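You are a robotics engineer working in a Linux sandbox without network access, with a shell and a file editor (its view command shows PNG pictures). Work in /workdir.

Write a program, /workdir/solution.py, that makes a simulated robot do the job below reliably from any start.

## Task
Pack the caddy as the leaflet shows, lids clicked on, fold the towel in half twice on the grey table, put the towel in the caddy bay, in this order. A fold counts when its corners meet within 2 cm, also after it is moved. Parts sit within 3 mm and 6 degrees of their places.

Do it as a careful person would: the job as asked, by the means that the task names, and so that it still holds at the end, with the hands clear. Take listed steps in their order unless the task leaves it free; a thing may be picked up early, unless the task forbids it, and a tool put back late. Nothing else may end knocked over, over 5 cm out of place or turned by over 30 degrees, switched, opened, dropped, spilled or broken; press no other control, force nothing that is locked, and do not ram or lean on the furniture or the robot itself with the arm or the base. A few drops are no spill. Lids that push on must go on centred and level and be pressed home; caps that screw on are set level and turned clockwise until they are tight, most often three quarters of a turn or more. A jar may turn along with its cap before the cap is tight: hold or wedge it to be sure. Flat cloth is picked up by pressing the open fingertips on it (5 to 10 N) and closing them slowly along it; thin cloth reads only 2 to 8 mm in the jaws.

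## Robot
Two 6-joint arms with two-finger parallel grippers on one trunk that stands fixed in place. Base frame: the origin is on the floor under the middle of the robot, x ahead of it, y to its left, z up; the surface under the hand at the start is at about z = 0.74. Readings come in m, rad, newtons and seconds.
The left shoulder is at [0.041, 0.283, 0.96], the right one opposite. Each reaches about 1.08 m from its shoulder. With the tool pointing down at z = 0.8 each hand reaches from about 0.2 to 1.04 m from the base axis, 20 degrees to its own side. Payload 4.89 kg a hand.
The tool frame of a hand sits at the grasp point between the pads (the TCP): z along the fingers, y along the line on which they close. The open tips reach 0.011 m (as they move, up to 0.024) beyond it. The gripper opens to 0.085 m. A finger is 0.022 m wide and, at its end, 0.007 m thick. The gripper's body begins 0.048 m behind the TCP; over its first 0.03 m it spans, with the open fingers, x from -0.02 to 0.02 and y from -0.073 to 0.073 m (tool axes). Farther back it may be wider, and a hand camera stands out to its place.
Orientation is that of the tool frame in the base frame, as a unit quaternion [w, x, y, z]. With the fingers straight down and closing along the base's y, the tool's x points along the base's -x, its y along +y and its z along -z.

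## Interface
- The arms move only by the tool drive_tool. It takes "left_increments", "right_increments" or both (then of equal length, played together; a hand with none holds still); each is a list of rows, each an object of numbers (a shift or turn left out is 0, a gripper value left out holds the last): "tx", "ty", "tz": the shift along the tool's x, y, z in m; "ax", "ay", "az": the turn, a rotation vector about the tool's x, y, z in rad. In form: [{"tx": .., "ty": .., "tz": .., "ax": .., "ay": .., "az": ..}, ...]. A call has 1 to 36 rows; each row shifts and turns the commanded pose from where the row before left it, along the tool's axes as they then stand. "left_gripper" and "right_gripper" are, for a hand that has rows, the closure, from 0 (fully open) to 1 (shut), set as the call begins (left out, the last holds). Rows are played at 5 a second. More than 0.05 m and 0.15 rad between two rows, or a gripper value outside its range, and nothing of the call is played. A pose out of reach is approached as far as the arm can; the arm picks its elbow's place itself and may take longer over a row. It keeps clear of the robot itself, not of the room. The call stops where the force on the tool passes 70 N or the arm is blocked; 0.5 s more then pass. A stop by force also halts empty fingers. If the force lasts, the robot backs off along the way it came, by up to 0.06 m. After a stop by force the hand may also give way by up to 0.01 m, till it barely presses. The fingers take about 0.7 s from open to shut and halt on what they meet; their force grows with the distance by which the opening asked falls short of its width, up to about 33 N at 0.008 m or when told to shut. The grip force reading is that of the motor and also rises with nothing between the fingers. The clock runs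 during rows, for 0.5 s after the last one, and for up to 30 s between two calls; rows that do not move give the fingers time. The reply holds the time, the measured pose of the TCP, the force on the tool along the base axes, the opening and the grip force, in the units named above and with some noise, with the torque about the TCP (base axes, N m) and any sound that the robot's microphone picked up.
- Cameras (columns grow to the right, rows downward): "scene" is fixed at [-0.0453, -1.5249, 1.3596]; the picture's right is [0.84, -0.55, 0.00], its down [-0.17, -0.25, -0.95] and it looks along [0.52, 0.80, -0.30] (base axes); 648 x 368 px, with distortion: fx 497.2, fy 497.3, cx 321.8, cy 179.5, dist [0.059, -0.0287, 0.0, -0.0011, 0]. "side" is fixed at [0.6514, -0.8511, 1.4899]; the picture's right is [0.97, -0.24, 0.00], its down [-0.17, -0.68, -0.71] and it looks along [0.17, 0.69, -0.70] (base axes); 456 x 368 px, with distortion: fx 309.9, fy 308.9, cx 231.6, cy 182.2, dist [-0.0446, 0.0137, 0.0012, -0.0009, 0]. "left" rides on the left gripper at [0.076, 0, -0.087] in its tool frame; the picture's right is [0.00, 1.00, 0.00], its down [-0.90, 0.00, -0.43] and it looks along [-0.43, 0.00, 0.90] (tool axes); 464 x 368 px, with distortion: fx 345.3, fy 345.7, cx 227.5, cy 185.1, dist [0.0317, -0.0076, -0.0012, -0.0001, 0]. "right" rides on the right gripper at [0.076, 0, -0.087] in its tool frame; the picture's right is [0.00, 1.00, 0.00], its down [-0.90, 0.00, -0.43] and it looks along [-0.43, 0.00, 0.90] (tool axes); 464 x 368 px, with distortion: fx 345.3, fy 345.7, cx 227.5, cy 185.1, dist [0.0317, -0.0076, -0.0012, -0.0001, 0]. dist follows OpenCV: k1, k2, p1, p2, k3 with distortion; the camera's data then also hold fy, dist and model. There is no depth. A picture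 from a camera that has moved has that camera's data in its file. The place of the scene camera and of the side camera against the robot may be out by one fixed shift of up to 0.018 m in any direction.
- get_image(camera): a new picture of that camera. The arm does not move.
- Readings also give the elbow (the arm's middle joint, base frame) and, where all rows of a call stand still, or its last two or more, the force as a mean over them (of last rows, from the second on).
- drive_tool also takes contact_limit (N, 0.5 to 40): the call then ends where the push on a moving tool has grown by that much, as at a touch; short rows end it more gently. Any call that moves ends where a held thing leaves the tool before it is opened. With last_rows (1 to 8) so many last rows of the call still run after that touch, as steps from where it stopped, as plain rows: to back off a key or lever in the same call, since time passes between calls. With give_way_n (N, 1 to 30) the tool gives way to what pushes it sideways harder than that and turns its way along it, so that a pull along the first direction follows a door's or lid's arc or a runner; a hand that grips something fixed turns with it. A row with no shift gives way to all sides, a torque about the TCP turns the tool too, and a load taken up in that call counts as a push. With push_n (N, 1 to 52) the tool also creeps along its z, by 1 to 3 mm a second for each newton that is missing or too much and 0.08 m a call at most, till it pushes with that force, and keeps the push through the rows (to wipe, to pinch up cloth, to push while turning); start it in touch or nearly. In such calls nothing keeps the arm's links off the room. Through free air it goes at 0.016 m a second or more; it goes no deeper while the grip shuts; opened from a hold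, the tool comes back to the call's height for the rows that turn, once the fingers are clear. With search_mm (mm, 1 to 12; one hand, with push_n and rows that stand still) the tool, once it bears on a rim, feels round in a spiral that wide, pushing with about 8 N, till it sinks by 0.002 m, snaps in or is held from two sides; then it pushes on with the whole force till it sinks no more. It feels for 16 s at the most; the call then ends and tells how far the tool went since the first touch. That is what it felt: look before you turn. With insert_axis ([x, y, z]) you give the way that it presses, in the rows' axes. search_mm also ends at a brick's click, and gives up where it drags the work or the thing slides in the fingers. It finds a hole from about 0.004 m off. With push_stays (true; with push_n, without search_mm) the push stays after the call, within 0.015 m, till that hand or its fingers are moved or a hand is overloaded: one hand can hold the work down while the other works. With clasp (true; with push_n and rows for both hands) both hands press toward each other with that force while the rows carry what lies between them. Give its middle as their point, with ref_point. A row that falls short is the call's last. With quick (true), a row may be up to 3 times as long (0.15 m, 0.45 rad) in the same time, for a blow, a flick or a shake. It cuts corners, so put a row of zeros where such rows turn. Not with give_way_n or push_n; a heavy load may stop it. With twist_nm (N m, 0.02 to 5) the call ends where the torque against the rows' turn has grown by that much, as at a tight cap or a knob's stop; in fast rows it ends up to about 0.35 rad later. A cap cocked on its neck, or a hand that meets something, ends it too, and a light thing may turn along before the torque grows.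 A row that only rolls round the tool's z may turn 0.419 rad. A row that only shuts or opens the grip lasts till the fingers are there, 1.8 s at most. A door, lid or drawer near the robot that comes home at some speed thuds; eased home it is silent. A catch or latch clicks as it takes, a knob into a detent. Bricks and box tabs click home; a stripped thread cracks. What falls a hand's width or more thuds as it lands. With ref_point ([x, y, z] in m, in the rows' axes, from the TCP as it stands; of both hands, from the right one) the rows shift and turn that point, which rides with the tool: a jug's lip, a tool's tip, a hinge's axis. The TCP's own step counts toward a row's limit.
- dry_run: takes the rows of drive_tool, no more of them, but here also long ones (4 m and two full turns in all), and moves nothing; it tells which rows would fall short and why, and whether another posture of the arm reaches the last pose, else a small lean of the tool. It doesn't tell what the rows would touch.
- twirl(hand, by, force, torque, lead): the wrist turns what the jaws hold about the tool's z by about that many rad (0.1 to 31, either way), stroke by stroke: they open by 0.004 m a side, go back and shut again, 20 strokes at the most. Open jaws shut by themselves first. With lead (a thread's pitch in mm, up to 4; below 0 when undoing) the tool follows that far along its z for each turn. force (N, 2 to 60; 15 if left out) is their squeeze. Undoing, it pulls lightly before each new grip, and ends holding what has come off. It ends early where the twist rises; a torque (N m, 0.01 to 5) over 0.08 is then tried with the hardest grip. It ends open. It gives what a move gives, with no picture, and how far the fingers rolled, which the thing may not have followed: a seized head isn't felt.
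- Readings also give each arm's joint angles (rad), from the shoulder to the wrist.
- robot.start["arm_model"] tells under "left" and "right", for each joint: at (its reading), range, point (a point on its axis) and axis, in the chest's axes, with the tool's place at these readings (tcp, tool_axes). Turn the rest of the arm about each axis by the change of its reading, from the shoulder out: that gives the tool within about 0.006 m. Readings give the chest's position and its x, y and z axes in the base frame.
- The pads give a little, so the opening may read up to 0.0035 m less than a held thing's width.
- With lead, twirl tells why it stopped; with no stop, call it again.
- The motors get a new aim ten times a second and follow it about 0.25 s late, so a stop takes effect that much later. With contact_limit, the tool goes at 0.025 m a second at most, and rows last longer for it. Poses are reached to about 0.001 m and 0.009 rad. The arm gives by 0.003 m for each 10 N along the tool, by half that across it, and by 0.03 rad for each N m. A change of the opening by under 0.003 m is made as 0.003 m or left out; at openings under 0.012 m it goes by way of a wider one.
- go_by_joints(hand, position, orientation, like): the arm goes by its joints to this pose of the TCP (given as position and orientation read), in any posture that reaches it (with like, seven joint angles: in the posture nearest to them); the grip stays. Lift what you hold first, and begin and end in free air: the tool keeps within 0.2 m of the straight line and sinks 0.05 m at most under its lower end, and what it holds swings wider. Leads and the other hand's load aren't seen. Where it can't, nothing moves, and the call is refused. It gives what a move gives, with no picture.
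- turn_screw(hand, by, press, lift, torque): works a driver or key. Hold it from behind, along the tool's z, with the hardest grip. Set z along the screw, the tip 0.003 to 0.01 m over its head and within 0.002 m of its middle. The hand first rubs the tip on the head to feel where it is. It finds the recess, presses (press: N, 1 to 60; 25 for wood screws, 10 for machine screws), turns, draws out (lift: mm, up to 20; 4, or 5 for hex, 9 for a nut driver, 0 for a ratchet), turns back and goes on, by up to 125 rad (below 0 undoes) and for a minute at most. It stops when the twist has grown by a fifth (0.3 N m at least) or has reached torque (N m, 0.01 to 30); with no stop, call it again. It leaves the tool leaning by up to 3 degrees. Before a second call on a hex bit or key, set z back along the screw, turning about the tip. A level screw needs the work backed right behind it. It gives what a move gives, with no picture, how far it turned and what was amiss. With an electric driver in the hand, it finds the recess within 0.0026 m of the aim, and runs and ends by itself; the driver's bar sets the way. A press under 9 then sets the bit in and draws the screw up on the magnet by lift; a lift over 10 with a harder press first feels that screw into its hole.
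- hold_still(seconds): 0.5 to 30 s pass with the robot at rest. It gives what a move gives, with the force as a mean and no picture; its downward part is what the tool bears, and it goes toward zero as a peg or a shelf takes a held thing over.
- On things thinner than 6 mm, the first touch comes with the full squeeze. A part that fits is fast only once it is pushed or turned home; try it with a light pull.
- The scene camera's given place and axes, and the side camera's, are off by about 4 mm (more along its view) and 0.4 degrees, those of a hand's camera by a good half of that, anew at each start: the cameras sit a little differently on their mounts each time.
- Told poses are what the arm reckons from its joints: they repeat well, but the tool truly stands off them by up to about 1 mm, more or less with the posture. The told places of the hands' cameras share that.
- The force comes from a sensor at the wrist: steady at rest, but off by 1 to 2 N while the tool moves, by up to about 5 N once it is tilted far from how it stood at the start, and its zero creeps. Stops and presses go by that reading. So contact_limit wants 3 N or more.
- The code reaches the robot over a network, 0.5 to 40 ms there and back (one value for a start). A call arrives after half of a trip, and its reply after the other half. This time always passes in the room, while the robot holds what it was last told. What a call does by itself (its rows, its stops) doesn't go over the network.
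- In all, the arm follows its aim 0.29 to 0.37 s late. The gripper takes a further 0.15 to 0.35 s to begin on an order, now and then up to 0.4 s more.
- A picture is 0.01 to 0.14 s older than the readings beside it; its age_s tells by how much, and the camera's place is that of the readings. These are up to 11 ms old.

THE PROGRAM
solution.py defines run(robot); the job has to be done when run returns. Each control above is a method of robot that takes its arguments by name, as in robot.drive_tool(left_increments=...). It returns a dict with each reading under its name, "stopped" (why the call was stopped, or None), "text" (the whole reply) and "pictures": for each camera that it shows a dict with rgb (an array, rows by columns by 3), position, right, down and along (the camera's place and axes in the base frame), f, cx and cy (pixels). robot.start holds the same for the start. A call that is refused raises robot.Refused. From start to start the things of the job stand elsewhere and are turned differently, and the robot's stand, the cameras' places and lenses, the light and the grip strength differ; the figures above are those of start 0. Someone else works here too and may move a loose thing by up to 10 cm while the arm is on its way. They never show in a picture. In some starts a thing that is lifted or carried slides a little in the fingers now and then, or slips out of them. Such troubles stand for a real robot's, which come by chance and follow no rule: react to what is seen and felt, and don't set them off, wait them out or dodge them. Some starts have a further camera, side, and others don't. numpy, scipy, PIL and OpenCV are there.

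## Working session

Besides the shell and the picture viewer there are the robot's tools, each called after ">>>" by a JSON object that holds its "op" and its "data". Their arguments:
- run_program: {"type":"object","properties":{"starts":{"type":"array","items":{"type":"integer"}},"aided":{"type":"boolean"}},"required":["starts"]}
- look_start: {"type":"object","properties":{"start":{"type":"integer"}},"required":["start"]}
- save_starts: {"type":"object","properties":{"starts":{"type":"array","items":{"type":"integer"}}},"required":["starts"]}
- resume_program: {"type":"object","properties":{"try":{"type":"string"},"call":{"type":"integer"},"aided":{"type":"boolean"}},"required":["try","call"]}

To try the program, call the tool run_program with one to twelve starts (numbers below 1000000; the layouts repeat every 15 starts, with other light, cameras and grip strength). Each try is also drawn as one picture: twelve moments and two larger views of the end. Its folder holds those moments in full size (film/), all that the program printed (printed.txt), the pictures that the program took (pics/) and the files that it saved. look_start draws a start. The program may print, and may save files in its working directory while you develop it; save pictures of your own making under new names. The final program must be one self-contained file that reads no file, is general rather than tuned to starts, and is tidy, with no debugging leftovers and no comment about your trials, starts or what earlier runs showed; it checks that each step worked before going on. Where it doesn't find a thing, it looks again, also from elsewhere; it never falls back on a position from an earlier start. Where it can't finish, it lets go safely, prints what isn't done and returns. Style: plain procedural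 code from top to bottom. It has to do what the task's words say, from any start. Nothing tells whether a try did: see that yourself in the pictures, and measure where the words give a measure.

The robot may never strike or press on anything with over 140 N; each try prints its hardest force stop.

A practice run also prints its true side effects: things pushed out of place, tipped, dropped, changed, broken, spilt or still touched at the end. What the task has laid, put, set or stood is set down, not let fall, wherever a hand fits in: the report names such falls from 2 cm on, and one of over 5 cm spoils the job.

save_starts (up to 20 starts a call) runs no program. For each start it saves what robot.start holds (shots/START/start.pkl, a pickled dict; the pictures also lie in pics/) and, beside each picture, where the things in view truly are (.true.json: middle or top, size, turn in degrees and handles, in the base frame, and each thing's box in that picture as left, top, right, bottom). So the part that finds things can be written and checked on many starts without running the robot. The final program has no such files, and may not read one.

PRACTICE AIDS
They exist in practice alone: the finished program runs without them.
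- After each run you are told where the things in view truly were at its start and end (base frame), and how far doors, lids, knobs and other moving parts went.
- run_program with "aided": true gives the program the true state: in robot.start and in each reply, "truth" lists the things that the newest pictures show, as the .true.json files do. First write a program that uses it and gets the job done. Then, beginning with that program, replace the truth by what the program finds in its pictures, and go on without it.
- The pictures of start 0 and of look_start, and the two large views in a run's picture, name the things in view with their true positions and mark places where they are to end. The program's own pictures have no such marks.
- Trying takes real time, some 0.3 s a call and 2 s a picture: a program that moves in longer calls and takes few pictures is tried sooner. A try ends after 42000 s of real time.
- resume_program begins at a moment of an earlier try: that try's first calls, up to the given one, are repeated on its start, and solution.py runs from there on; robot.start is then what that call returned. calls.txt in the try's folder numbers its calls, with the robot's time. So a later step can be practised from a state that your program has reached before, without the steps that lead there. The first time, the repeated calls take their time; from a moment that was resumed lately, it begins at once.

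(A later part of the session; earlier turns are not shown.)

```bash
cd /workdir && ls && wc -l src/* && cat build.sh && cat src/a_head.py src/b_motion.py
```

```text
__pycache__
build.sh
fake.py
final.py
geo.py
mont.py
off.py
pics
pk.py
runs
shots
solution.py
src
src_v1
start0
t_acc.py
t_c.py
t_e.py
t_l.py
t_model.py
t_pack.py
t_plan.py
t_s.py
t_towel.py
t_vis.py
t_w.py
t_x.py
t_y.py
t_z.py
tc.py
tl.sh
v
   175 src/a_head.py
    95 src/b_motion.py
   472 src/c_vision.py
   605 src/d_pack.py
    77 src/dev.py
   433 src/e_towel.py
    19 src/x1.py
    23 src/x2.py
    71 src/x3.py
    36 src/x4.py
    62 src/x_base.py
     9 src/z_run.py
  2077 total
#!/bin/bash
cd /workdir
cat src/a_head.py src/b_motion.py src/c_vision.py src/d_pack.py $(ls src/e_towel.py 2>/dev/null) src/z_run.py > final.py
cat final.py src/dev.py $@ > solution.py
python3 -m py_compile solution.py
"""Pack the training caddy, fold the towel in half twice and lay it in the caddy's bay.

Lengths are in metres and angles in radians.
A place is (x, y, heading) on the table.
A pose of a hand is (x, y, z, lean x, lean y, yaw): the tool points down, is turned by the yaw
and is then swung by the lean, a level vector that points where the fingertips swing to.
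"""
import cv2
import numpy as np
from scipy.ndimage import maximum_filter1d, minimum_filter1d, uniform_filter1d
from scipy.optimize import least_squares
from scipy.sparse import coo_matrix
from scipy.sparse.csgraph import dijkstra
from scipy.spatial import cKDTree
from scipy.spatial.transform import Rotation

TABLE = 0.74
HANDS = ("left", "right")
SIDE = {"left": 1, "right": -1}
DEGREE = np.pi / 180

# The arms and grippers.
PAN_AXIS = {"left": np.array([0.06, 0.42, 0.96]), "right": np.array([0.06, -0.42, 0.96])}
INWARD = {"left": -0.134, "right": 0.134}
ARM, WRIST, TOOL = 0.817, 0.1, 0.242
FULL_OPENING = 0.085
POINTING_DOWN = np.diag([-1.0, 1.0, -1.0])

# The caddy, from the middle of its bay: x toward the bottle row, y to the left.
CADDY_FLOOR = TABLE + 0.004
ROW_X, ROW_TOP, PITCH = 0.1286, TABLE + 0.06, 0.068
POCKET = (-0.0253, -0.1635)
BAY_TOP = TABLE + 0.04
RACK_TOP = TABLE + 0.022

# The parts.
DIVIDER_HEIGHT, DIVIDER_GRIP = 0.076, 0.024
BOTTLE_HEIGHT, NECK = 0.14, 0.041
LID_WIDTH, LID_HEIGHT, SPOUT_TOP = 0.047, 0.017, 0.034
LID_SEAT = CADDY_FLOOR + BOTTLE_HEIGHT - 0.012
WATCH_LENGTH, WATCH_WIDTH, WATCH_HEIGHT, DISPLAY_X = 0.064, 0.049, 0.02, 0.0103
COLOURS = ("red", "yellow", "green", "orange")
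TOWEL_LENGTH, TOWEL_WIDTH, LAYER = 0.414, 0.274, 0.005
DIAGONAL = np.hypot(TOWEL_LENGTH, TOWEL_WIDTH)
WATCH, DIVIDER = ("stopwatch", "black"), ("divider", "grey")
BOTTLES, LIDS = ([(kind, colour) for colour in COLOURS] for kind in ("bottle", "lid"))

# The grip on the towel's faces where its hem overhangs the table.
LEVEL = 68 * DEGREE
OVERHANG, HEM_DEPTH, HEM_INSET, AJAR = 0.019, 0.026, 0.034, 0.028
BITE = 0.038

# The room that the parts take: half sides, rounding and height.
SIZES = {"bottle": (0.0, 0.0, 0.028, BOTTLE_HEIGHT), "lid": (0.0, 0.0, 0.024, SPOUT_TOP),
         "stopwatch": (0.014, 0.006, 0.018, WATCH_HEIGHT)}

# Hue (degrees), its tolerance, and the least and most saturation.
PAINT = {"red": (358, 8, 0.58, 1.0), "orange": (16, 9, 0.62, 1.0), "yellow": (45, 13, 0.6, 1.0),
         "green": (128, 30, 0.4, 1.0), "blue": (210, 22, 0.27, 1.0), "pink": (343, 20, 0.2, 0.8),
         "brown": (31, 12, 0.35, 0.8)}

state = {}


class Trouble(Exception):
    """A step did not go as meant."""


# ---------------------------------------------------------------- geometry

def heading(angle):
    return np.array([np.cos(angle), np.sin(angle)])


def bearing(vector):
    return np.arctan2(vector[1], vector[0])


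def wrapped(angle, period=2 * np.pi):
    return (angle + period / 2) % period - period / 2


def length(vector):
    return np.linalg.norm(vector, axis=-1)


def unit(vector):
    return vector / np.maximum(length(vector), 1e-12)[..., None]


def placed(place, points):
    """Points of a thing's own frame in the base frame; heights stay as they are."""
    points = np.array(points, float)
    c, s = heading(place[2])
    points[..., :2] = points[..., :2] @ np.array([[c, s], [-s, c]]) + place[:2]
    return points


def relative(place, points):
    """Table points of the base frame in a thing's own frame."""
    return placed((0.0, 0.0, -place[2]), np.asarray(points)[..., :2] - place[:2])


def pose_at(point, yaw=0.0, tilt=0.0):
    """The pose with the TCP at a point and the fingertips swung away from the hand's camera."""
    return np.array([*point, *(tilt * heading(yaw)), yaw], float)


def swing(lean):
    return Rotation.from_rotvec(lean @ [[0.0, -1.0, 0.0], [1.0, 0.0, 0.0]]).as_matrix()


def tool_axes(pose):
    return swing(pose[..., 3:5]) @ Rotation.from_rotvec(pose[..., 5:] * [0.0, 0.0, 1.0]).as_matrix() @ POINTING_DOWN


def shifted(pose, shift):
    return pose + np.array([*shift, 0.0, 0.0, 0.0])


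def raised(pose, by):
    return shifted(pose, (0.0, 0.0, by))


def at_height(pose, z):
    return raised(pose, z - pose[2])


def backed(pose, by):
    return shifted(pose, -by * tool_axes(pose)[:, 2])


def tip_reach(opening):
    """How far the fingertips stand beyond the TCP."""
    return np.sqrt(0.057 ** 2 - (opening / 2 - 0.005) ** 2) - 0.0325


def tips_at(point, yaw, tilt, opening):
    """The pose that has the middle between the fingertips at a point."""
    return backed(pose_at(point, yaw, tilt), tip_reach(opening))


def outward_yaw(hand, point):
    """The heading of the upright plane in which an arm reaches out to a point."""
    offset = point[:2] - PAN_AXIS[hand][:2]
    return bearing(offset) - np.arcsin(INWARD[hand] / length(offset))


def wrist_joints(hand, pose):
    """The middles of the three wrist joints, from the hand back to the forearm."""
    along = tool_axes(pose)[:, 2]
    last = pose[:3] - TOOL * along
    across = np.array([*heading(outward_yaw(hand, last) + np.pi / 2), 0.0])
    middle = last - WRIST * unit(np.cross(along, across))
    return np.array([last, middle, middle - INWARD[hand] * across])


def spare_reach(hand, pose):
    """How much of the arm's length is left over at a pose; below zero it can't be reached."""
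    last, middle, first = wrist_joints(hand, pose)
    if tool_axes(pose)[:, 0] @ unit(middle - last) < np.cos(165 * DEGREE):
        return -1.0
    return ARM - length(first - PAN_AXIS[hand])


def within_reach(hand, pose, spare=0.012):
    """The pose, drawn toward the shoulder as far as the arm needs it."""
    inward = -unit(pose[:2] - PAN_AXIS[hand][:2])
    for _ in range(150):
        if spare_reach(hand, pose) >= spare:
            break
        pose = shifted(pose, (*(0.003 * inward), 0.0))
    return pose


# ---------------------------------------------------------------- moving

def reading(hand, name):
    return np.array(state["reply"][f"{hand}_{name}"], float)


def pose_of(hand):
    w, x, y, z = reading(hand, "orientation")
    axes = Rotation.from_quat([x, y, z, w]).as_matrix()
    lean = unit(axes[:2, 2]) * np.arctan2(length(axes[:2, 2]), -axes[2, 2])
    return np.array([*reading(hand, "position"), *lean, bearing(-(swing(lean).T @ axes)[:, 0])])


def tips_of(hand):
    return backed(pose_of(hand), -tip_reach(reading(hand, "opening")))[:3]


def row_between(first, second):
    axes = tool_axes(first)
    turn = Rotation.from_matrix(axes.T @ tool_axes(second)).as_rotvec()
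    values = [*(axes.T @ (second[:3] - first[:3])), *turn]
    return {name: float(value) for name, value in zip(("tx", "ty", "tz", "ax", "ay", "az"), values)}


def drive(rows, openings, **options):
    """Play rows for one hand or both; True if they all ran."""
    for hand, opening in openings.items():
        options[hand + "_gripper"] = float(np.clip(1 - opening / FULL_OPENING, 0.0, 1.0))
    for first in range(0, len(next(iter(rows.values()))), 36):
        part = {hand + "_increments": rows[hand][first:first + 36] for hand in rows}
        state["reply"] = state["robot"].drive_tool(**part, **options)
        state["heard"] += " ".join(line for line in state["reply"]["text"].splitlines() if line.startswith("heard"))
        if state["held"] and "left the tool" in str(state["reply"]["stopped"]):
            state["held"] = None
            raise Trouble("what the hand held slipped out of the fingers")
        if state["reply"]["stopped"]:
            return False
    return True


def follow(paths, step=0.045, rest=0, openings=None, **options):
    """Take each hand through its poses, in step with the other; True if nothing stopped them."""
    now = {hand: pose_of(hand) for hand in paths}
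    rows = {hand: [] for hand in paths}
    for goals in zip(*paths.values()):
        changes = {hand: goal - now[hand] for hand, goal in zip(paths, goals)}
        count = 1
        for change in changes.values():
            turn = np.hypot(length(change[3:5]), change[5])
            count = max(count, int(np.ceil(max(length(change[:3]) / step, turn / 0.135))))
        for hand, change in changes.items():
            poses = [now[hand] + change * k / count for k in range(count + 1)]
            rows[hand] += [row_between(a, b) for a, b in zip(poses, poses[1:])]
            now[hand] = poses[-1]
    rows = {hand: rows[hand] + [{"tx": 0.0}] * rest for hand in rows}
    return drive(rows, openings or {}, **options)


def move_hands(paths, **options):
    """Go through free air and make sure that the hands got there."""
    while not follow(paths, **options):
        if "left the tool" not in state["reply"]["stopped"]:
            raise Trouble("a move was stopped: " + state["reply"]["stopped"])
    for hand, path in paths.items():
        if length(pose_of(hand)[:3] - path[-1][:3]) > 0.02:
            raise Trouble(f"the {hand} hand fell short of its goal")


def move(hand, *poses, opening=None, **options):
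    move_hands({hand: poses}, openings={} if opening is None else {hand: opening}, **options)


def settle(hand, pose):
    """Take out what is left between the hand and a pose close by."""
    for _ in range(3):
        if length(pose_of(hand)[:2] - pose[:2]) < 0.00025:
            break
        move(hand, pose, rest=1)


def feel(hand, pose, limit=5.0, step=0.004):
    """Go slowly toward a pose; True if the hand met something on the way."""
    return not follow({hand: [pose]}, step=step, contact_limit=limit)


def wait(hands, count, opening=None, **options):
    openings = {} if opening is None else {hand: opening for hand in hands}
    return drive({hand: [{"tx": 0.0}] * count for hand in hands}, openings, **options)


def set_jaws(hand, opening):
    wait([hand], 1, opening)
    return float(reading(hand, "opening"))
```

```bash
cd /workdir && cat src/c_vision.py
```

```text
# ---------------------------------------------------------------- seeing

def make_view(picture, hand, pose, opening):
    """A picture without distortion or colour cast, with its camera and what the fingers hide."""
    lens = np.array([[picture["f"], 0, picture["cx"]], [0, picture.get("fy", picture["f"]), picture["cy"]],
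                     [0, 0, 1.0]])
    size = picture["rgb"].shape[1::-1]
    maps = cv2.initUndistortRectifyMap(lens, np.array(picture.get("dist", np.zeros(5)), float), None, lens,
                                       size, cv2.CV_32FC1)
    rgb = cv2.remap(picture["rgb"].astype(np.float32), *maps, cv2.INTER_CUBIC, borderMode=cv2.BORDER_REPLICATE)
    view = {"hand": hand, "lens": lens, "size": size, "position": np.array(picture["position"], float),
            "axes": np.array([picture["right"], picture["down"], picture["along"]], float)}
    view["clear"] = np.zeros(size[::-1], np.uint8)
    view["clear"][3:-3, 3:-3] = 1
    for side in (-1, 1):
        finger = [(x * half, side * (opening / 2 + y), tip_reach(opening) + z) for x in (-1, 1)
                  for half, y, z in ((0.013, -0.002, 0.001), (0.013, 0.009, 0.001), (0.014, 0.021, -0.025),
                                     (0.018, 0.062 - opening / 3, -0.06), (0.013, -0.003, -0.06))]
        corners = project(view, pose[:3] + np.array(finger) @ tool_axes(pose).T)
        cv2.fillConvexPoly(view["clear"], cv2.convexHull(corners.astype(np.int32)), 0)
    if hand not in state["white"]:
        pixels = cv2.blur(rgb, (5, 5))[view["clear"] > 0]
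        top = pixels.max(1)
        grey = np.median(pixels[(pixels.min(1) > 0.78 * top) & (top > 50) & (top < 235)], axis=0)
        state["white"][hand] = (grey / grey.mean()).astype(np.float32)
    view["rgb"] = np.maximum(rgb, 0) / state["white"][hand]
    view["grey"] = view["rgb"].mean(2)
    view["hsv"] = cv2.cvtColor(cv2.GaussianBlur(view["rgb"], (0, 0), 0.8), cv2.COLOR_RGB2HSV)
    return view


def look(hand):
    picture = state["robot"].get_image(camera=hand)["pictures"][hand]
    return make_view(picture, hand, pose_of(hand), float(reading(hand, "opening")))


def camera(view):
    """Position and axes of the view's camera, put right by what is known of its mount."""
    mount = state["mount"][view["hand"]]
    return view["position"] + mount[:3] @ view["axes"], Rotation.from_rotvec(mount[3:]).as_matrix() @ view["axes"]


def project(view, points):
    position, axes = camera(view)
    seen = (np.asarray(points, float) - position) @ (view["lens"] @ axes).T
    return seen[..., :2] / np.maximum(seen[..., 2:], 0.01)


def on_level(view, pixels, z):
    """Where the lines of sight through pixels meet the level plane at height z."""
    position, axes = camera(view)
    pixels = np.asarray(pixels, float)
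    sight = np.concatenate([pixels, np.ones_like(pixels[..., :1])], -1) @ np.linalg.inv(view["lens"] @ axes).T
    return (position + sight * (z - position[2]) / np.minimum(sight[..., 2:], -1e-6))[..., :2]


def sample(image, pixels):
    pixels = np.asarray(pixels, np.float32)
    flat = pixels.reshape(-1, pixels.shape[-2], 2)
    values = cv2.remap(image.astype(np.float32), flat[..., 0], flat[..., 1], cv2.INTER_LINEAR)
    return values.reshape(pixels.shape[:-1] + image.shape[2:])


def plan_grid(middle, half_x, half_y, cell):
    """Table points as a picture: x grows with the row and y with the column."""
    xs, ys = (np.arange(-half, half, cell) for half in (half_x, half_y))
    return np.stack(np.meshgrid(xs + middle[0], ys + middle[1], indexing="ij"), -1)


def plan_view(view, image, grid, z):
    return sample(image, project(view, np.dstack([grid, np.full(grid.shape[:2], z)])))


def painted(view, colour, faint=False):
    """The mask of a colour; a faint one also counts where a sheen washes it out."""
    hue, tolerance, least, most = PAINT[colour]
    h, s, v = cv2.split(view["hsv"])
    return ((np.abs(wrapped(h - hue, 360)) < tolerance + 4 * faint) & (s > least * (1 - 0.4 * faint)) & (s <= most)
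            & (v > 14) & (view["clear"] > 0)).astype(np.uint8)


def tint(view, colour):
    """How much of a colour each pixel has, in a measure that mixes evenly across a blurred edge."""
    pure = cv2.cvtColor(np.array([[[PAINT[colour][0], 1, 1]]], np.float32), cv2.COLOR_HSV2RGB)[0, 0]
    return view["rgb"] @ unit(pure - pure.mean())


def blobs(mask, least):
    """The pixels (column, row) of each patch of a mask, the largest first."""
    count, labels, stats, _ = cv2.connectedComponentsWithStats(mask.astype(np.uint8))
    order = sorted(range(1, count), key=lambda k: -stats[k, cv2.CC_STAT_AREA])
    return [np.argwhere(labels == k)[:, ::-1] for k in order if stats[k, cv2.CC_STAT_AREA] >= least]


def disc_mean(image, radius):
    reach = int(np.ceil(radius))
    disc = (np.hypot(*np.mgrid[-reach:reach + 1, -reach:reach + 1]) <= radius).astype(np.float32)
    return cv2.filter2D(image.astype(np.float32), -1, disc / disc.sum(), borderType=cv2.BORDER_CONSTANT)


# A shape is a list of convex parts; each part is given by the closed loops that span it.

def loop(corners, spacing):
    corners = np.array(corners, float)
    return np.concatenate([np.linspace(a, b, max(1, int(length(b - a) / spacing)), endpoint=False)
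                           for a, b in zip(corners, np.roll(corners, -1, 0))])


def box_part(x0, x1, y0, y1, heights, spacing):
    return [loop([(x0, y0, z), (x1, y0, z), (x1, y1, z), (x0, y1, z)], spacing) for z in heights]


def round_shape(profile):
    angles = np.arange(60) * np.pi / 30
    rings = [np.c_[radius * heading(angles).T, np.full(60, z)] for radius, z in profile]
    return [[a, b] for a, b in zip(rings, rings[1:])]


def caddy_shape():
    return [box_part(-0.096, 0.1, -0.1375, 0.1375, (TABLE, BAY_TOP), 0.005),
            box_part(0.094, 0.165, -0.1375, 0.1375, (TABLE, ROW_TOP), 0.005),
            box_part(-0.064, 0.0134, -0.1925, -0.135, (TABLE, TABLE + 0.0125), 0.005)]


def bottle_shape(foot):
    profile = [(0.028, z) for z in np.arange(0.003, 0.065, 0.01)]
    profile += [(0.027, 0.072), (0.025, 0.087), (0.027, 0.102), (0.028, 0.112), (NECK / 2, 0.124),
                (NECK / 2, 0.132), (NECK / 2, BOTTLE_HEIGHT)]
    return round_shape([(radius, foot + z) for radius, z in profile])


def lid_shape(foot):
    return round_shape([(LID_WIDTH / 2, foot), (LID_WIDTH / 2, foot + LID_HEIGHT - 0.001)])


def display_shape(foot):
    return [box_part(DISPLAY_X - 0.0083, DISPLAY_X + 0.0083, -0.0174, 0.0174, [foot + WATCH_HEIGHT], 0.001)]


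def divider_shape(foot):
    """The bright upper edge of a divider: its top and the two bevels."""
    edge = [(-0.0315, 0.056), (-0.0157, DIVIDER_HEIGHT), (0.0157, DIVIDER_HEIGHT), (0.0315, 0.056)]
    return [[loop([(x0, -0.0015, foot + z0), (x1, -0.0015, foot + z1), (x1, 0.0015, foot + z1),
                   (x0, 0.0015, foot + z0)], 0.0007)] for (x0, z0), (x1, z1) in zip(edge, edge[1:])]


def outline(view, shape, place):
    """The points of a shape on its outline in a view, and the outward direction there."""
    fine = 3
    filled = np.zeros((view["size"][1] * fine, view["size"][0] * fine), np.uint8)
    points, ahead = [], []
    for part in shape:
        corners = (project(view, placed(place, np.concatenate(part))) + 0.5) * fine - 0.5
        cv2.fillConvexPoly(filled, cv2.convexHull(np.round(corners * 16).astype(np.int32)), 1, shift=4)
        for ring in part:
            points.append((ring + np.roll(ring, -1, 0)) / 2)
            ahead.append(np.roll(ring, -1, 0))
    points, ahead = np.concatenate(points), np.concatenate(ahead)
    pixels = project(view, placed(place, points))
    normals = unit(project(view, placed(place, ahead)) - pixels)[:, ::-1] * [1, -1]
    outer, inner = (sample(filled, (pixels + way * 0.7 * normals + 0.5) * fine - 0.5) > 0.5 for way in (1, -1))
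    normals[outer] *= -1
    keep = (outer != inner) & (sample(view["clear"], pixels) > 0.99)
    return points[keep], pixels[keep], normals[keep]


def find_edges(view, colour, pixels, normals, search):
    """How far out along each normal the thing ends, in pixels; not a number where that isn't seen.

    The thing is known by its colour or by being "light" or "dark" against what is around it.
    """
    steps = np.arange(-search - 2, search + 2.01, 0.5)
    lines = pixels[:, None] + steps[:, None] * normals[:, None]
    image = tint(view, colour) if colour in PAINT else view["grey"] * (1 if colour == "light" else -1)
    profile = sample(cv2.GaussianBlur(image, (0, 0), 0.7), lines)
    fall = (profile[:, :-2] - profile[:, 2:]) * (sample(view["clear"], lines)[:, 1:-1] > 0.99)
    if colour in PAINT:
        inside, outside = (sample(painted(view, colour, way < 0 and colour in COLOURS),
                                  lines[:, 1:-1] + way * 2.5 * normals[:, None]) for way in (-1, 1))
        allowed = (inside > 0.5) & (outside < 0.5)
    else:
        allowed = np.ones(fall.shape, bool)
    allowed[:, :2] = allowed[:, -2:] = False
    rows = np.arange(len(pixels))
    best = np.clip(np.argmax(fall * allowed, 1), 1, fall.shape[1] - 2)
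    before, peak, after = (fall[rows, best + k] for k in (-1, 0, 1))
    offsets = steps[best + 1] + 0.25 * (after - before) / np.maximum(2 * peak - before - after, 1e-6)
    good = allowed[rows, best] & (peak >= np.maximum(before, after)) & (peak > (1.5 if colour in PAINT else 3.0))
    return np.where(good, offsets - 0.3 * (colour in PAINT), np.nan)


def fit(views, shape, colour, place, searches=(12, 5, 2.5), free="xyh"):
    """Fit a shape's outline to the edges in views.

    What may change: x, y, the heading (h), the height (z) and the mount of the views' camera (m).
    Gives the place, the change of height and the share of the outline that lies on an edge.
    """
    hand = views[0]["hand"]
    values = np.array([*place, 0.0, *state["mount"][hand]])
    chosen = np.array([name in free for name in "xyhzmmmmmm"])
    expected = np.array([0.05, 0.05, 0.3, 0.02, 0.003, 0.003, 0.003, 0.006, 0.006, 0.006])
    centre = np.array([*place, 0.0, *np.zeros(6)])
    share = 0.0

    def misses(trial, marks):
        values[chosen] = trial
        state["mount"][hand] = values[4:].copy()
        return np.concatenate([((project(view, placed(values, points + [0, 0, values[3]])) - edges) * normals).sum(1)
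                               for view, points, edges, normals in marks] + [((values - centre) / expected)[chosen]])

    for search in searches:
        marks, total = [], 0
        lifted = [[ring + [0, 0, values[3]] for ring in part] for part in shape]
        for view in views:
            points, pixels, normals = outline(view, lifted, values)
            if len(points) < 10:
                continue
            offsets = find_edges(view, colour, pixels, normals, search)
            seen = ~np.isnan(offsets)
            total += len(points)
            marks.append((view, points[seen] - [0, 0, values[3]], (pixels + offsets[:, None] * normals)[seen],
                          normals[seen]))
        if sum(len(mark[1]) for mark in marks) < 12:
            return values[:3], values[3], 0.0
        best = least_squares(misses, values[chosen], args=(marks,), loss="cauchy", f_scale=search / 4,
                             x_scale=expected[chosen], max_nfev=25).x
        share = np.sum(np.abs(misses(best, marks)[:-chosen.sum()]) < 1.5) / total
    return values[:3], values[3], share


# ---------------------------------------------------------------- finding the things

def table_grid(cell):
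    return plan_grid((0.87, -0.12), 0.3, 0.78, cell)


def compartment(colour, aside=(0.0, 0.0)):
    """The place of a bottle in the caddy's row."""
    y = (1.5 - state["order"].index(colour)) * PITCH
    return np.array([*placed(state["caddy"], np.add((ROW_X, y), aside)), state["caddy"][2]])


def ground(point):
    """The height of the table, or of the caddy's floor, at a point."""
    point = relative(state["caddy"], point)
    inside = np.all(np.abs(point - (0.034, 0.0)) < (0.129, 0.136)) or np.all(np.abs(point - POCKET) < (0.036, 0.027))
    return CADDY_FLOOR if inside else TABLE


def under_leaflet(points):
    """Which table points lie under or behind the leaflet, whose pictures look like the parts."""
    behind, aside = np.moveaxis(points - state["rack"][:2], -1, 0)
    return (behind > 0.1) & (np.abs(aside + 0.075) < 0.27)


def caddy_only(view):
    """The view without the bottles and lids that may stand before the caddy's outline."""
    covered = cv2.dilate(sum(painted(view, colour) for colour in COLOURS), np.ones((13, 13), np.uint8))
    return {**view, "clear": view["clear"] * (covered == 0)}


def past_bottles(view):
    """The view without what the bottles, where they are known, hide in it."""
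    clear = view["clear"].copy()
    for thing in BOTTLES:
        place = compartment(thing[1]) if thing in state["stowed"] else state["loose"].get(thing)
        if place is not None:
            top = LID_SEAT + LID_HEIGHT if ("lid", thing[1]) in state["stowed"] else CADDY_FLOOR + BOTTLE_HEIGHT
            corners = project(view, placed(place, np.concatenate(round_shape([(0.032, TABLE), (0.032, top)])[0])))
            cv2.fillConvexPoly(clear, cv2.convexHull(np.clip(corners, -9999, 9999).astype(np.int32)), 0)
    return {**view, "clear": clear}


def find_table_edge(view):
    """The x of the table's near edge, where the dark floor ends in a view from over the table."""
    grid = plan_grid(state["caddy"][:2] - (0.2, 0.0), 0.1, 0.2, 0.0005)
    grey, clear = (plan_view(view, image, grid, TABLE) for image in (view["grey"], view["clear"]))
    steps = np.log((grey[6:] + 8) / (grey[:-6] + 8)) * (clear[6:] * clear[:-6] > 0.99)
    return grid[3 + np.argmax(np.median(steps, 1)), 0, 0]


def find_caddy(view):
    """The caddy's place: blue just inside its outline and not just outside."""
    view, grid, guesses = caddy_only(view), table_grid(0.005), []
    blue, clear = (plan_view(view, image, grid, TABLE + 0.03) for image in (painted(view, "blue"), view["clear"]))
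    for angle in np.arange(-30, 31, 4) * DEGREE:
        points = relative((0.0, 0.0, angle), plan_grid((0.0, 0.0), 0.25, 0.25, 0.005))
        outside = (np.abs(points - (0.0345, 0.0)) - (0.1305, 0.1375)).max(-1)
        scores = cv2.filter2D(2 * blue - clear, -1, -np.sign(outside) * (np.abs(outside) < 0.03),
                              borderType=cv2.BORDER_CONSTANT)
        guesses.append((scores.max(), *grid[np.unravel_index(np.argmax(scores), scores.shape)], angle))
    place, _, share = fit([view], caddy_shape(), "blue", max(guesses)[1:], (16, 10, 5, 2.5))
    return place if share > 0.55 and len(outline(view, caddy_shape(), place)[0]) > 80 else None


def round_part(kind, foot):
    return bottle_shape(foot) if kind == "bottle" else lid_shape(foot)


def find_round(views, kind, colour):
    """The place of the bottle or the lid of a colour, outside the caddy's bottle row."""
    cell = 0.003
    grid = table_grid(cell)
    views = [past_bottles(view) if kind == "lid" else view for view in views]
    inside, seen, around = np.zeros((3, *grid.shape[:2]))
    for view in views:
        mask = painted(view, colour)
        for z in ((0.015, 0.045, 0.075, 0.11, 0.135) if kind == "bottle" else (0.01,)):
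            paint, clear = (plan_view(view, image, grid, TABLE + z) for image in (mask, view["clear"]))
            inside += disc_mean(paint, 0.022 / cell)
            seen += disc_mean(clear, 0.022 / cell)
            if kind == "lid":
                around += (25 * disc_mean(paint, 0.04 / cell) - 16 * disc_mean(paint, 0.032 / cell)) / 9
    score = (inside - 2 * around) / (seen + (1.0 if kind == "bottle" else 0.2))
    score[np.all(np.abs(relative(state["caddy"], grid) - (ROW_X, 0.0)) < (0.05, 0.15), axis=-1)] = 0
    score[under_leaflet(grid)] = 0
    for _ in range(3):
        point = grid[np.unravel_index(np.argmax(score), score.shape)]
        if score.max() < 0.4:
            break
        score[length(grid - point) < 0.03] = 0
        shape = round_part(kind, ground(point))
        for view in sorted(views, key=lambda view: -len(outline(view, shape, (*point, 0.0))[0])):
            place, _, share = fit([view], shape, colour, (*point, 0.0), (8, 4, 2.5), "xy")
            if share > 0.5 and length(place[:2] - point) < 0.015:
                return place
    return None


def find_watch(view, foot=TABLE):
    """The stopwatch's place, heading toward its buttons: a light display off the middle of a black case."""
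    view, grid = past_bottles(view), table_grid(0.0015)
    grey, clear = (plan_view(view, image, grid, foot + WATCH_HEIGHT) for image in (view["grey"], view["clear"]))
    red = plan_view(view, tint(view, "red") * painted(view, "red"), grid, foot + WATCH_HEIGHT / 2)
    dark = cv2.morphologyEx(grey, cv2.MORPH_OPEN, cv2.getStructuringElement(cv2.MORPH_ELLIPSE, (15, 15)))
    found = []
    for patch in blobs((grey > 1.7 * dark + 12) & (clear > 0.99) & ~under_leaflet(grid), 130):
        middle, sides, angle = cv2.minAreaRect(grid[patch[:, 1], patch[:, 0]].astype(np.float32))
        if not (0.028 < max(sides) < 0.042 and 0.011 < min(sides) < 0.024) or clear[length(grid - middle) < 0.035].mean() < 0.9:
            continue
        angle = angle * DEGREE + (np.pi / 2 if sides[0] > sides[1] else 0.0)
        signs = []
        for way in (angle, angle + np.pi):
            ahead, aside = np.moveaxis(relative((*middle, way), grid), -1, 0)
            buttons = np.hypot(ahead - 0.024, np.abs(aside) - 0.0105) < 0.005
            beyond_case = (np.abs(ahead - 0.034) < 0.004) & (np.abs(aside) < 0.01)
            signs.append(red[buttons].max(initial=0) + grey[beyond_case].sum() / 70)
        angle += np.pi * np.argmax(signs)
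        place, _, share = fit([view], display_shape(foot), "light",
                              (*(middle - DISPLAY_X * heading(angle)), wrapped(angle)), (4, 2.5))
        if share > 0.7:
            found.append((max(signs) - min(signs), place))
    return max(found, key=lambda item: item[0])[1] if found else None


def find_rack(view):
    """The place of the wooden rack behind the caddy, heading along its grooves."""
    grid = table_grid(0.002)
    wood = plan_view(view, painted(view, "brown"), grid, TABLE + 0.015) > 0.5
    wood = cv2.morphologyEx(wood.astype(np.uint8), cv2.MORPH_CLOSE, np.ones((9, 9), np.uint8))
    for patch in blobs(cv2.morphologyEx(wood, cv2.MORPH_OPEN, np.ones((9, 9), np.uint8)), 400):
        middle, sides, angle = cv2.minAreaRect(grid[patch[:, 1], patch[:, 0]].astype(np.float32))
        if 0.06 < max(sides) < 0.13 and 0.025 < min(sides) < 0.07:
            return np.array([*middle, wrapped(angle * DEGREE + (np.pi / 2 if sides[0] > sides[1] else 0.0), np.pi)])
    return None


def find_dividers(view, rack):
    """The places of the dividers in a view along the rack: thin light edges of a known course."""
    xs = np.linspace(-0.03, 0.03, 21)
    course = np.c_[xs, 0 * xs, CADDY_FLOOR + DIVIDER_HEIGHT - np.maximum(np.abs(xs) - 0.0157, 0) * 1.27]
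    grid = plan_grid((0.0, 0.0), 0.036, 0.06, 0.001)
    grey = cv2.GaussianBlur(view["grey"], (0, 0), 1.0)
    angles = rack[2] + np.arange(-12, 13, 3) * DEGREE
    scores = []
    for angle in angles:
        points = np.pad(placed(rack, grid), ((0, 0), (0, 0), (0, 1)))[:, :, None] + placed((0, 0, angle), course)
        across = np.array([*(0.0035 * heading(angle + np.pi / 2)), 0.0])
        edge, *flanks = (sample(grey, project(view, points + side * across)) for side in (0, -1, 1))
        scores.append(np.tanh(5 * (edge / (np.maximum(*flanks) + 1) - 1)).mean(-1))
    scores, found = np.array(scores), []
    for _ in range(3):
        k, row, column = np.unravel_index(np.argmax(scores), scores.shape)
        if scores[k, row, column] < 0.25:
            break
        scores[:, np.abs(grid[..., 1] - grid[row, column, 1]) < 0.025] = 0
        place, _, share = fit([view], divider_shape(CADDY_FLOOR), "light", (*placed(rack, grid[row, column]), angles[k]),
                              (3, 2, 1.5))
        if share > 0.5:
            found.append(place)
    return sorted(found, key=lambda place: place[1])


def towel_plan(view, cell, z=TABLE + 0.005):
    """A plan of the table, and in it the mask of the towel and of what the view shows."""
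    grid = plan_grid((0.8, 0.0), 0.35, 0.7, cell)
    mask = painted(view, "pink") & ((view["hsv"][..., 1] < 0.62) | (painted(view, "red") == 0))
    cloth, clear = (plan_view(view, image, grid, z) for image in (mask, view["clear"]))
    return grid, cv2.morphologyEx((cloth > 0.5).astype(np.uint8), cv2.MORPH_OPEN, np.ones((3, 3), np.uint8)), clear > 0.99


def find_towel(view, cell):
    """Points all over the towel."""
    grid, cloth, _ = towel_plan(view, cell)
    patches = blobs(cloth, 0.008 / cell ** 2)
    return grid[patches[0][:, 1], patches[0][:, 0]] if patches else None


def towel_outline(view, z=TABLE + 0.005):
    """The towel's outline, anticlockwise in steps of a millimetre, and which of its points are truly seen."""
    grid, cloth, clear = towel_plan(view, 0.001, z)
    contours = cv2.findContours(cloth, cv2.RETR_EXTERNAL, cv2.CHAIN_APPROX_NONE)[0]
    contour = max(contours, key=cv2.contourArea, default=None)
    if contour is None or cv2.contourArea(contour) < 600:
        raise Trouble("can't see the towel")
    columns, rows = contour[:, 0].T
    points = uniform_filter1d(grid[rows, columns], 3, axis=0, mode="wrap")
    seen = cv2.erode(clear.astype(np.uint8), np.ones((7, 7), np.uint8))[rows, columns] > 0
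    gone = np.concatenate([[0.0], np.cumsum(length(np.diff(points, axis=0)))])
    index = np.searchsorted(gone, np.arange(0.0, gone[-1], 0.001))
    return points[index], seen[index]


def towel_corners(points, seen, span=40):
    """The outward corners of an outline: the tip, the two edges' ways from it, its angle and its crookedness."""
    before, after = np.roll(points, span // 2, 0) - points, np.roll(points, -(span // 2), 0) - points
    angles = (bearing(before.T) - bearing(after.T)) % (2 * np.pi)
    corners = []
    for k in np.flatnonzero((angles < 135 * DEGREE) & (angles <= minimum_filter1d(angles, span, mode="wrap"))):
        sides = [np.take(np.arange(len(points)), k + way * np.arange(6, span), mode="wrap") for way in (1, -1)]
        sides = [points[side[seen[side]]] for side in sides]
        if not seen[k] or min(map(len, sides)) < 12:
            continue
        lines = [np.linalg.svd(side - side.mean(0), full_matrices=False) for side in sides]
        ways = np.array([axes[0] * np.sign(axes[0] @ (side.mean(0) - points[k])) for side, (_, _, axes) in zip(sides, lines)])
        normals = np.array([axes[1] for _, _, axes in lines])
        tip = np.linalg.lstsq(normals, [normal @ side.mean(0) for normal, side in zip(normals, sides)], rcond=None)[0]
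        corners.append({"tip": tip if length(tip - points[k]) < 0.006 else points[k], "ways": ways,
                        "angle": np.arccos(np.clip(ways[0] @ ways[1], -1, 1)), "index": k,
                        "crooked": max(spread[1] for _, spread, _ in lines) / np.sqrt(span) + length(tip - points[k]) / 5})
    return corners


def square_corner(points, seen, way):
    """Where two edges of an outline meet, toward a diagonal way; the tip itself may curl and isn't used."""
    offsets = np.abs(points - points[np.argmax(points @ way)])
    edges = [seen & (offsets[:, k] < 0.03) & (np.abs(offsets[:, 1 - k] - 0.046) < 0.02) for k in (0, 1)]
    if not all(edge.any() for edge in edges):
        raise Trouble("a corner of the towel isn't square")
    return np.array([np.median(points[edge, k]) for k, edge in enumerate(edges)])


def read_leaflet(view):
    """The colours of the four round bottle tops in the leaflet's plan, from the robot's left."""
    blue = painted(view, "blue") | (view["grey"] < 0.45 * np.percentile(view["grey"], 90))
    spots = []
    for colour in COLOURS:
        hue, tolerance = PAINT[colour][:2]
        h, s, _ = cv2.split(view["hsv"])
        for patch in blobs((np.abs(wrapped(h - hue, 360)) < tolerance + 2) & (s > 0.45) & (view["clear"] > 0), 50):
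            middle, radius = cv2.minEnclosingCircle(patch.astype(np.float32))
            ring = np.array(middle) + (1.2 * radius + 1) * heading(np.arange(24) * np.pi / 12).T
            if len(patch) > 0.55 * np.pi * radius ** 2 and sample(blue, ring).mean() > 0.5:
                spots.append((colour, np.array(middle), radius))
    for _, middle, radius in spots:
        row = [(on_level(view, pixel, TABLE)[1], colour) for colour, pixel, _ in spots
               if length(pixel - middle) < 9.5 * radius and abs(pixel[1] - middle[1]) < 1.5 * radius]
        if sorted(colour for _, colour in row) == sorted(COLOURS):
            return [colour for _, colour in sorted(row, reverse=True)]
    return None
```

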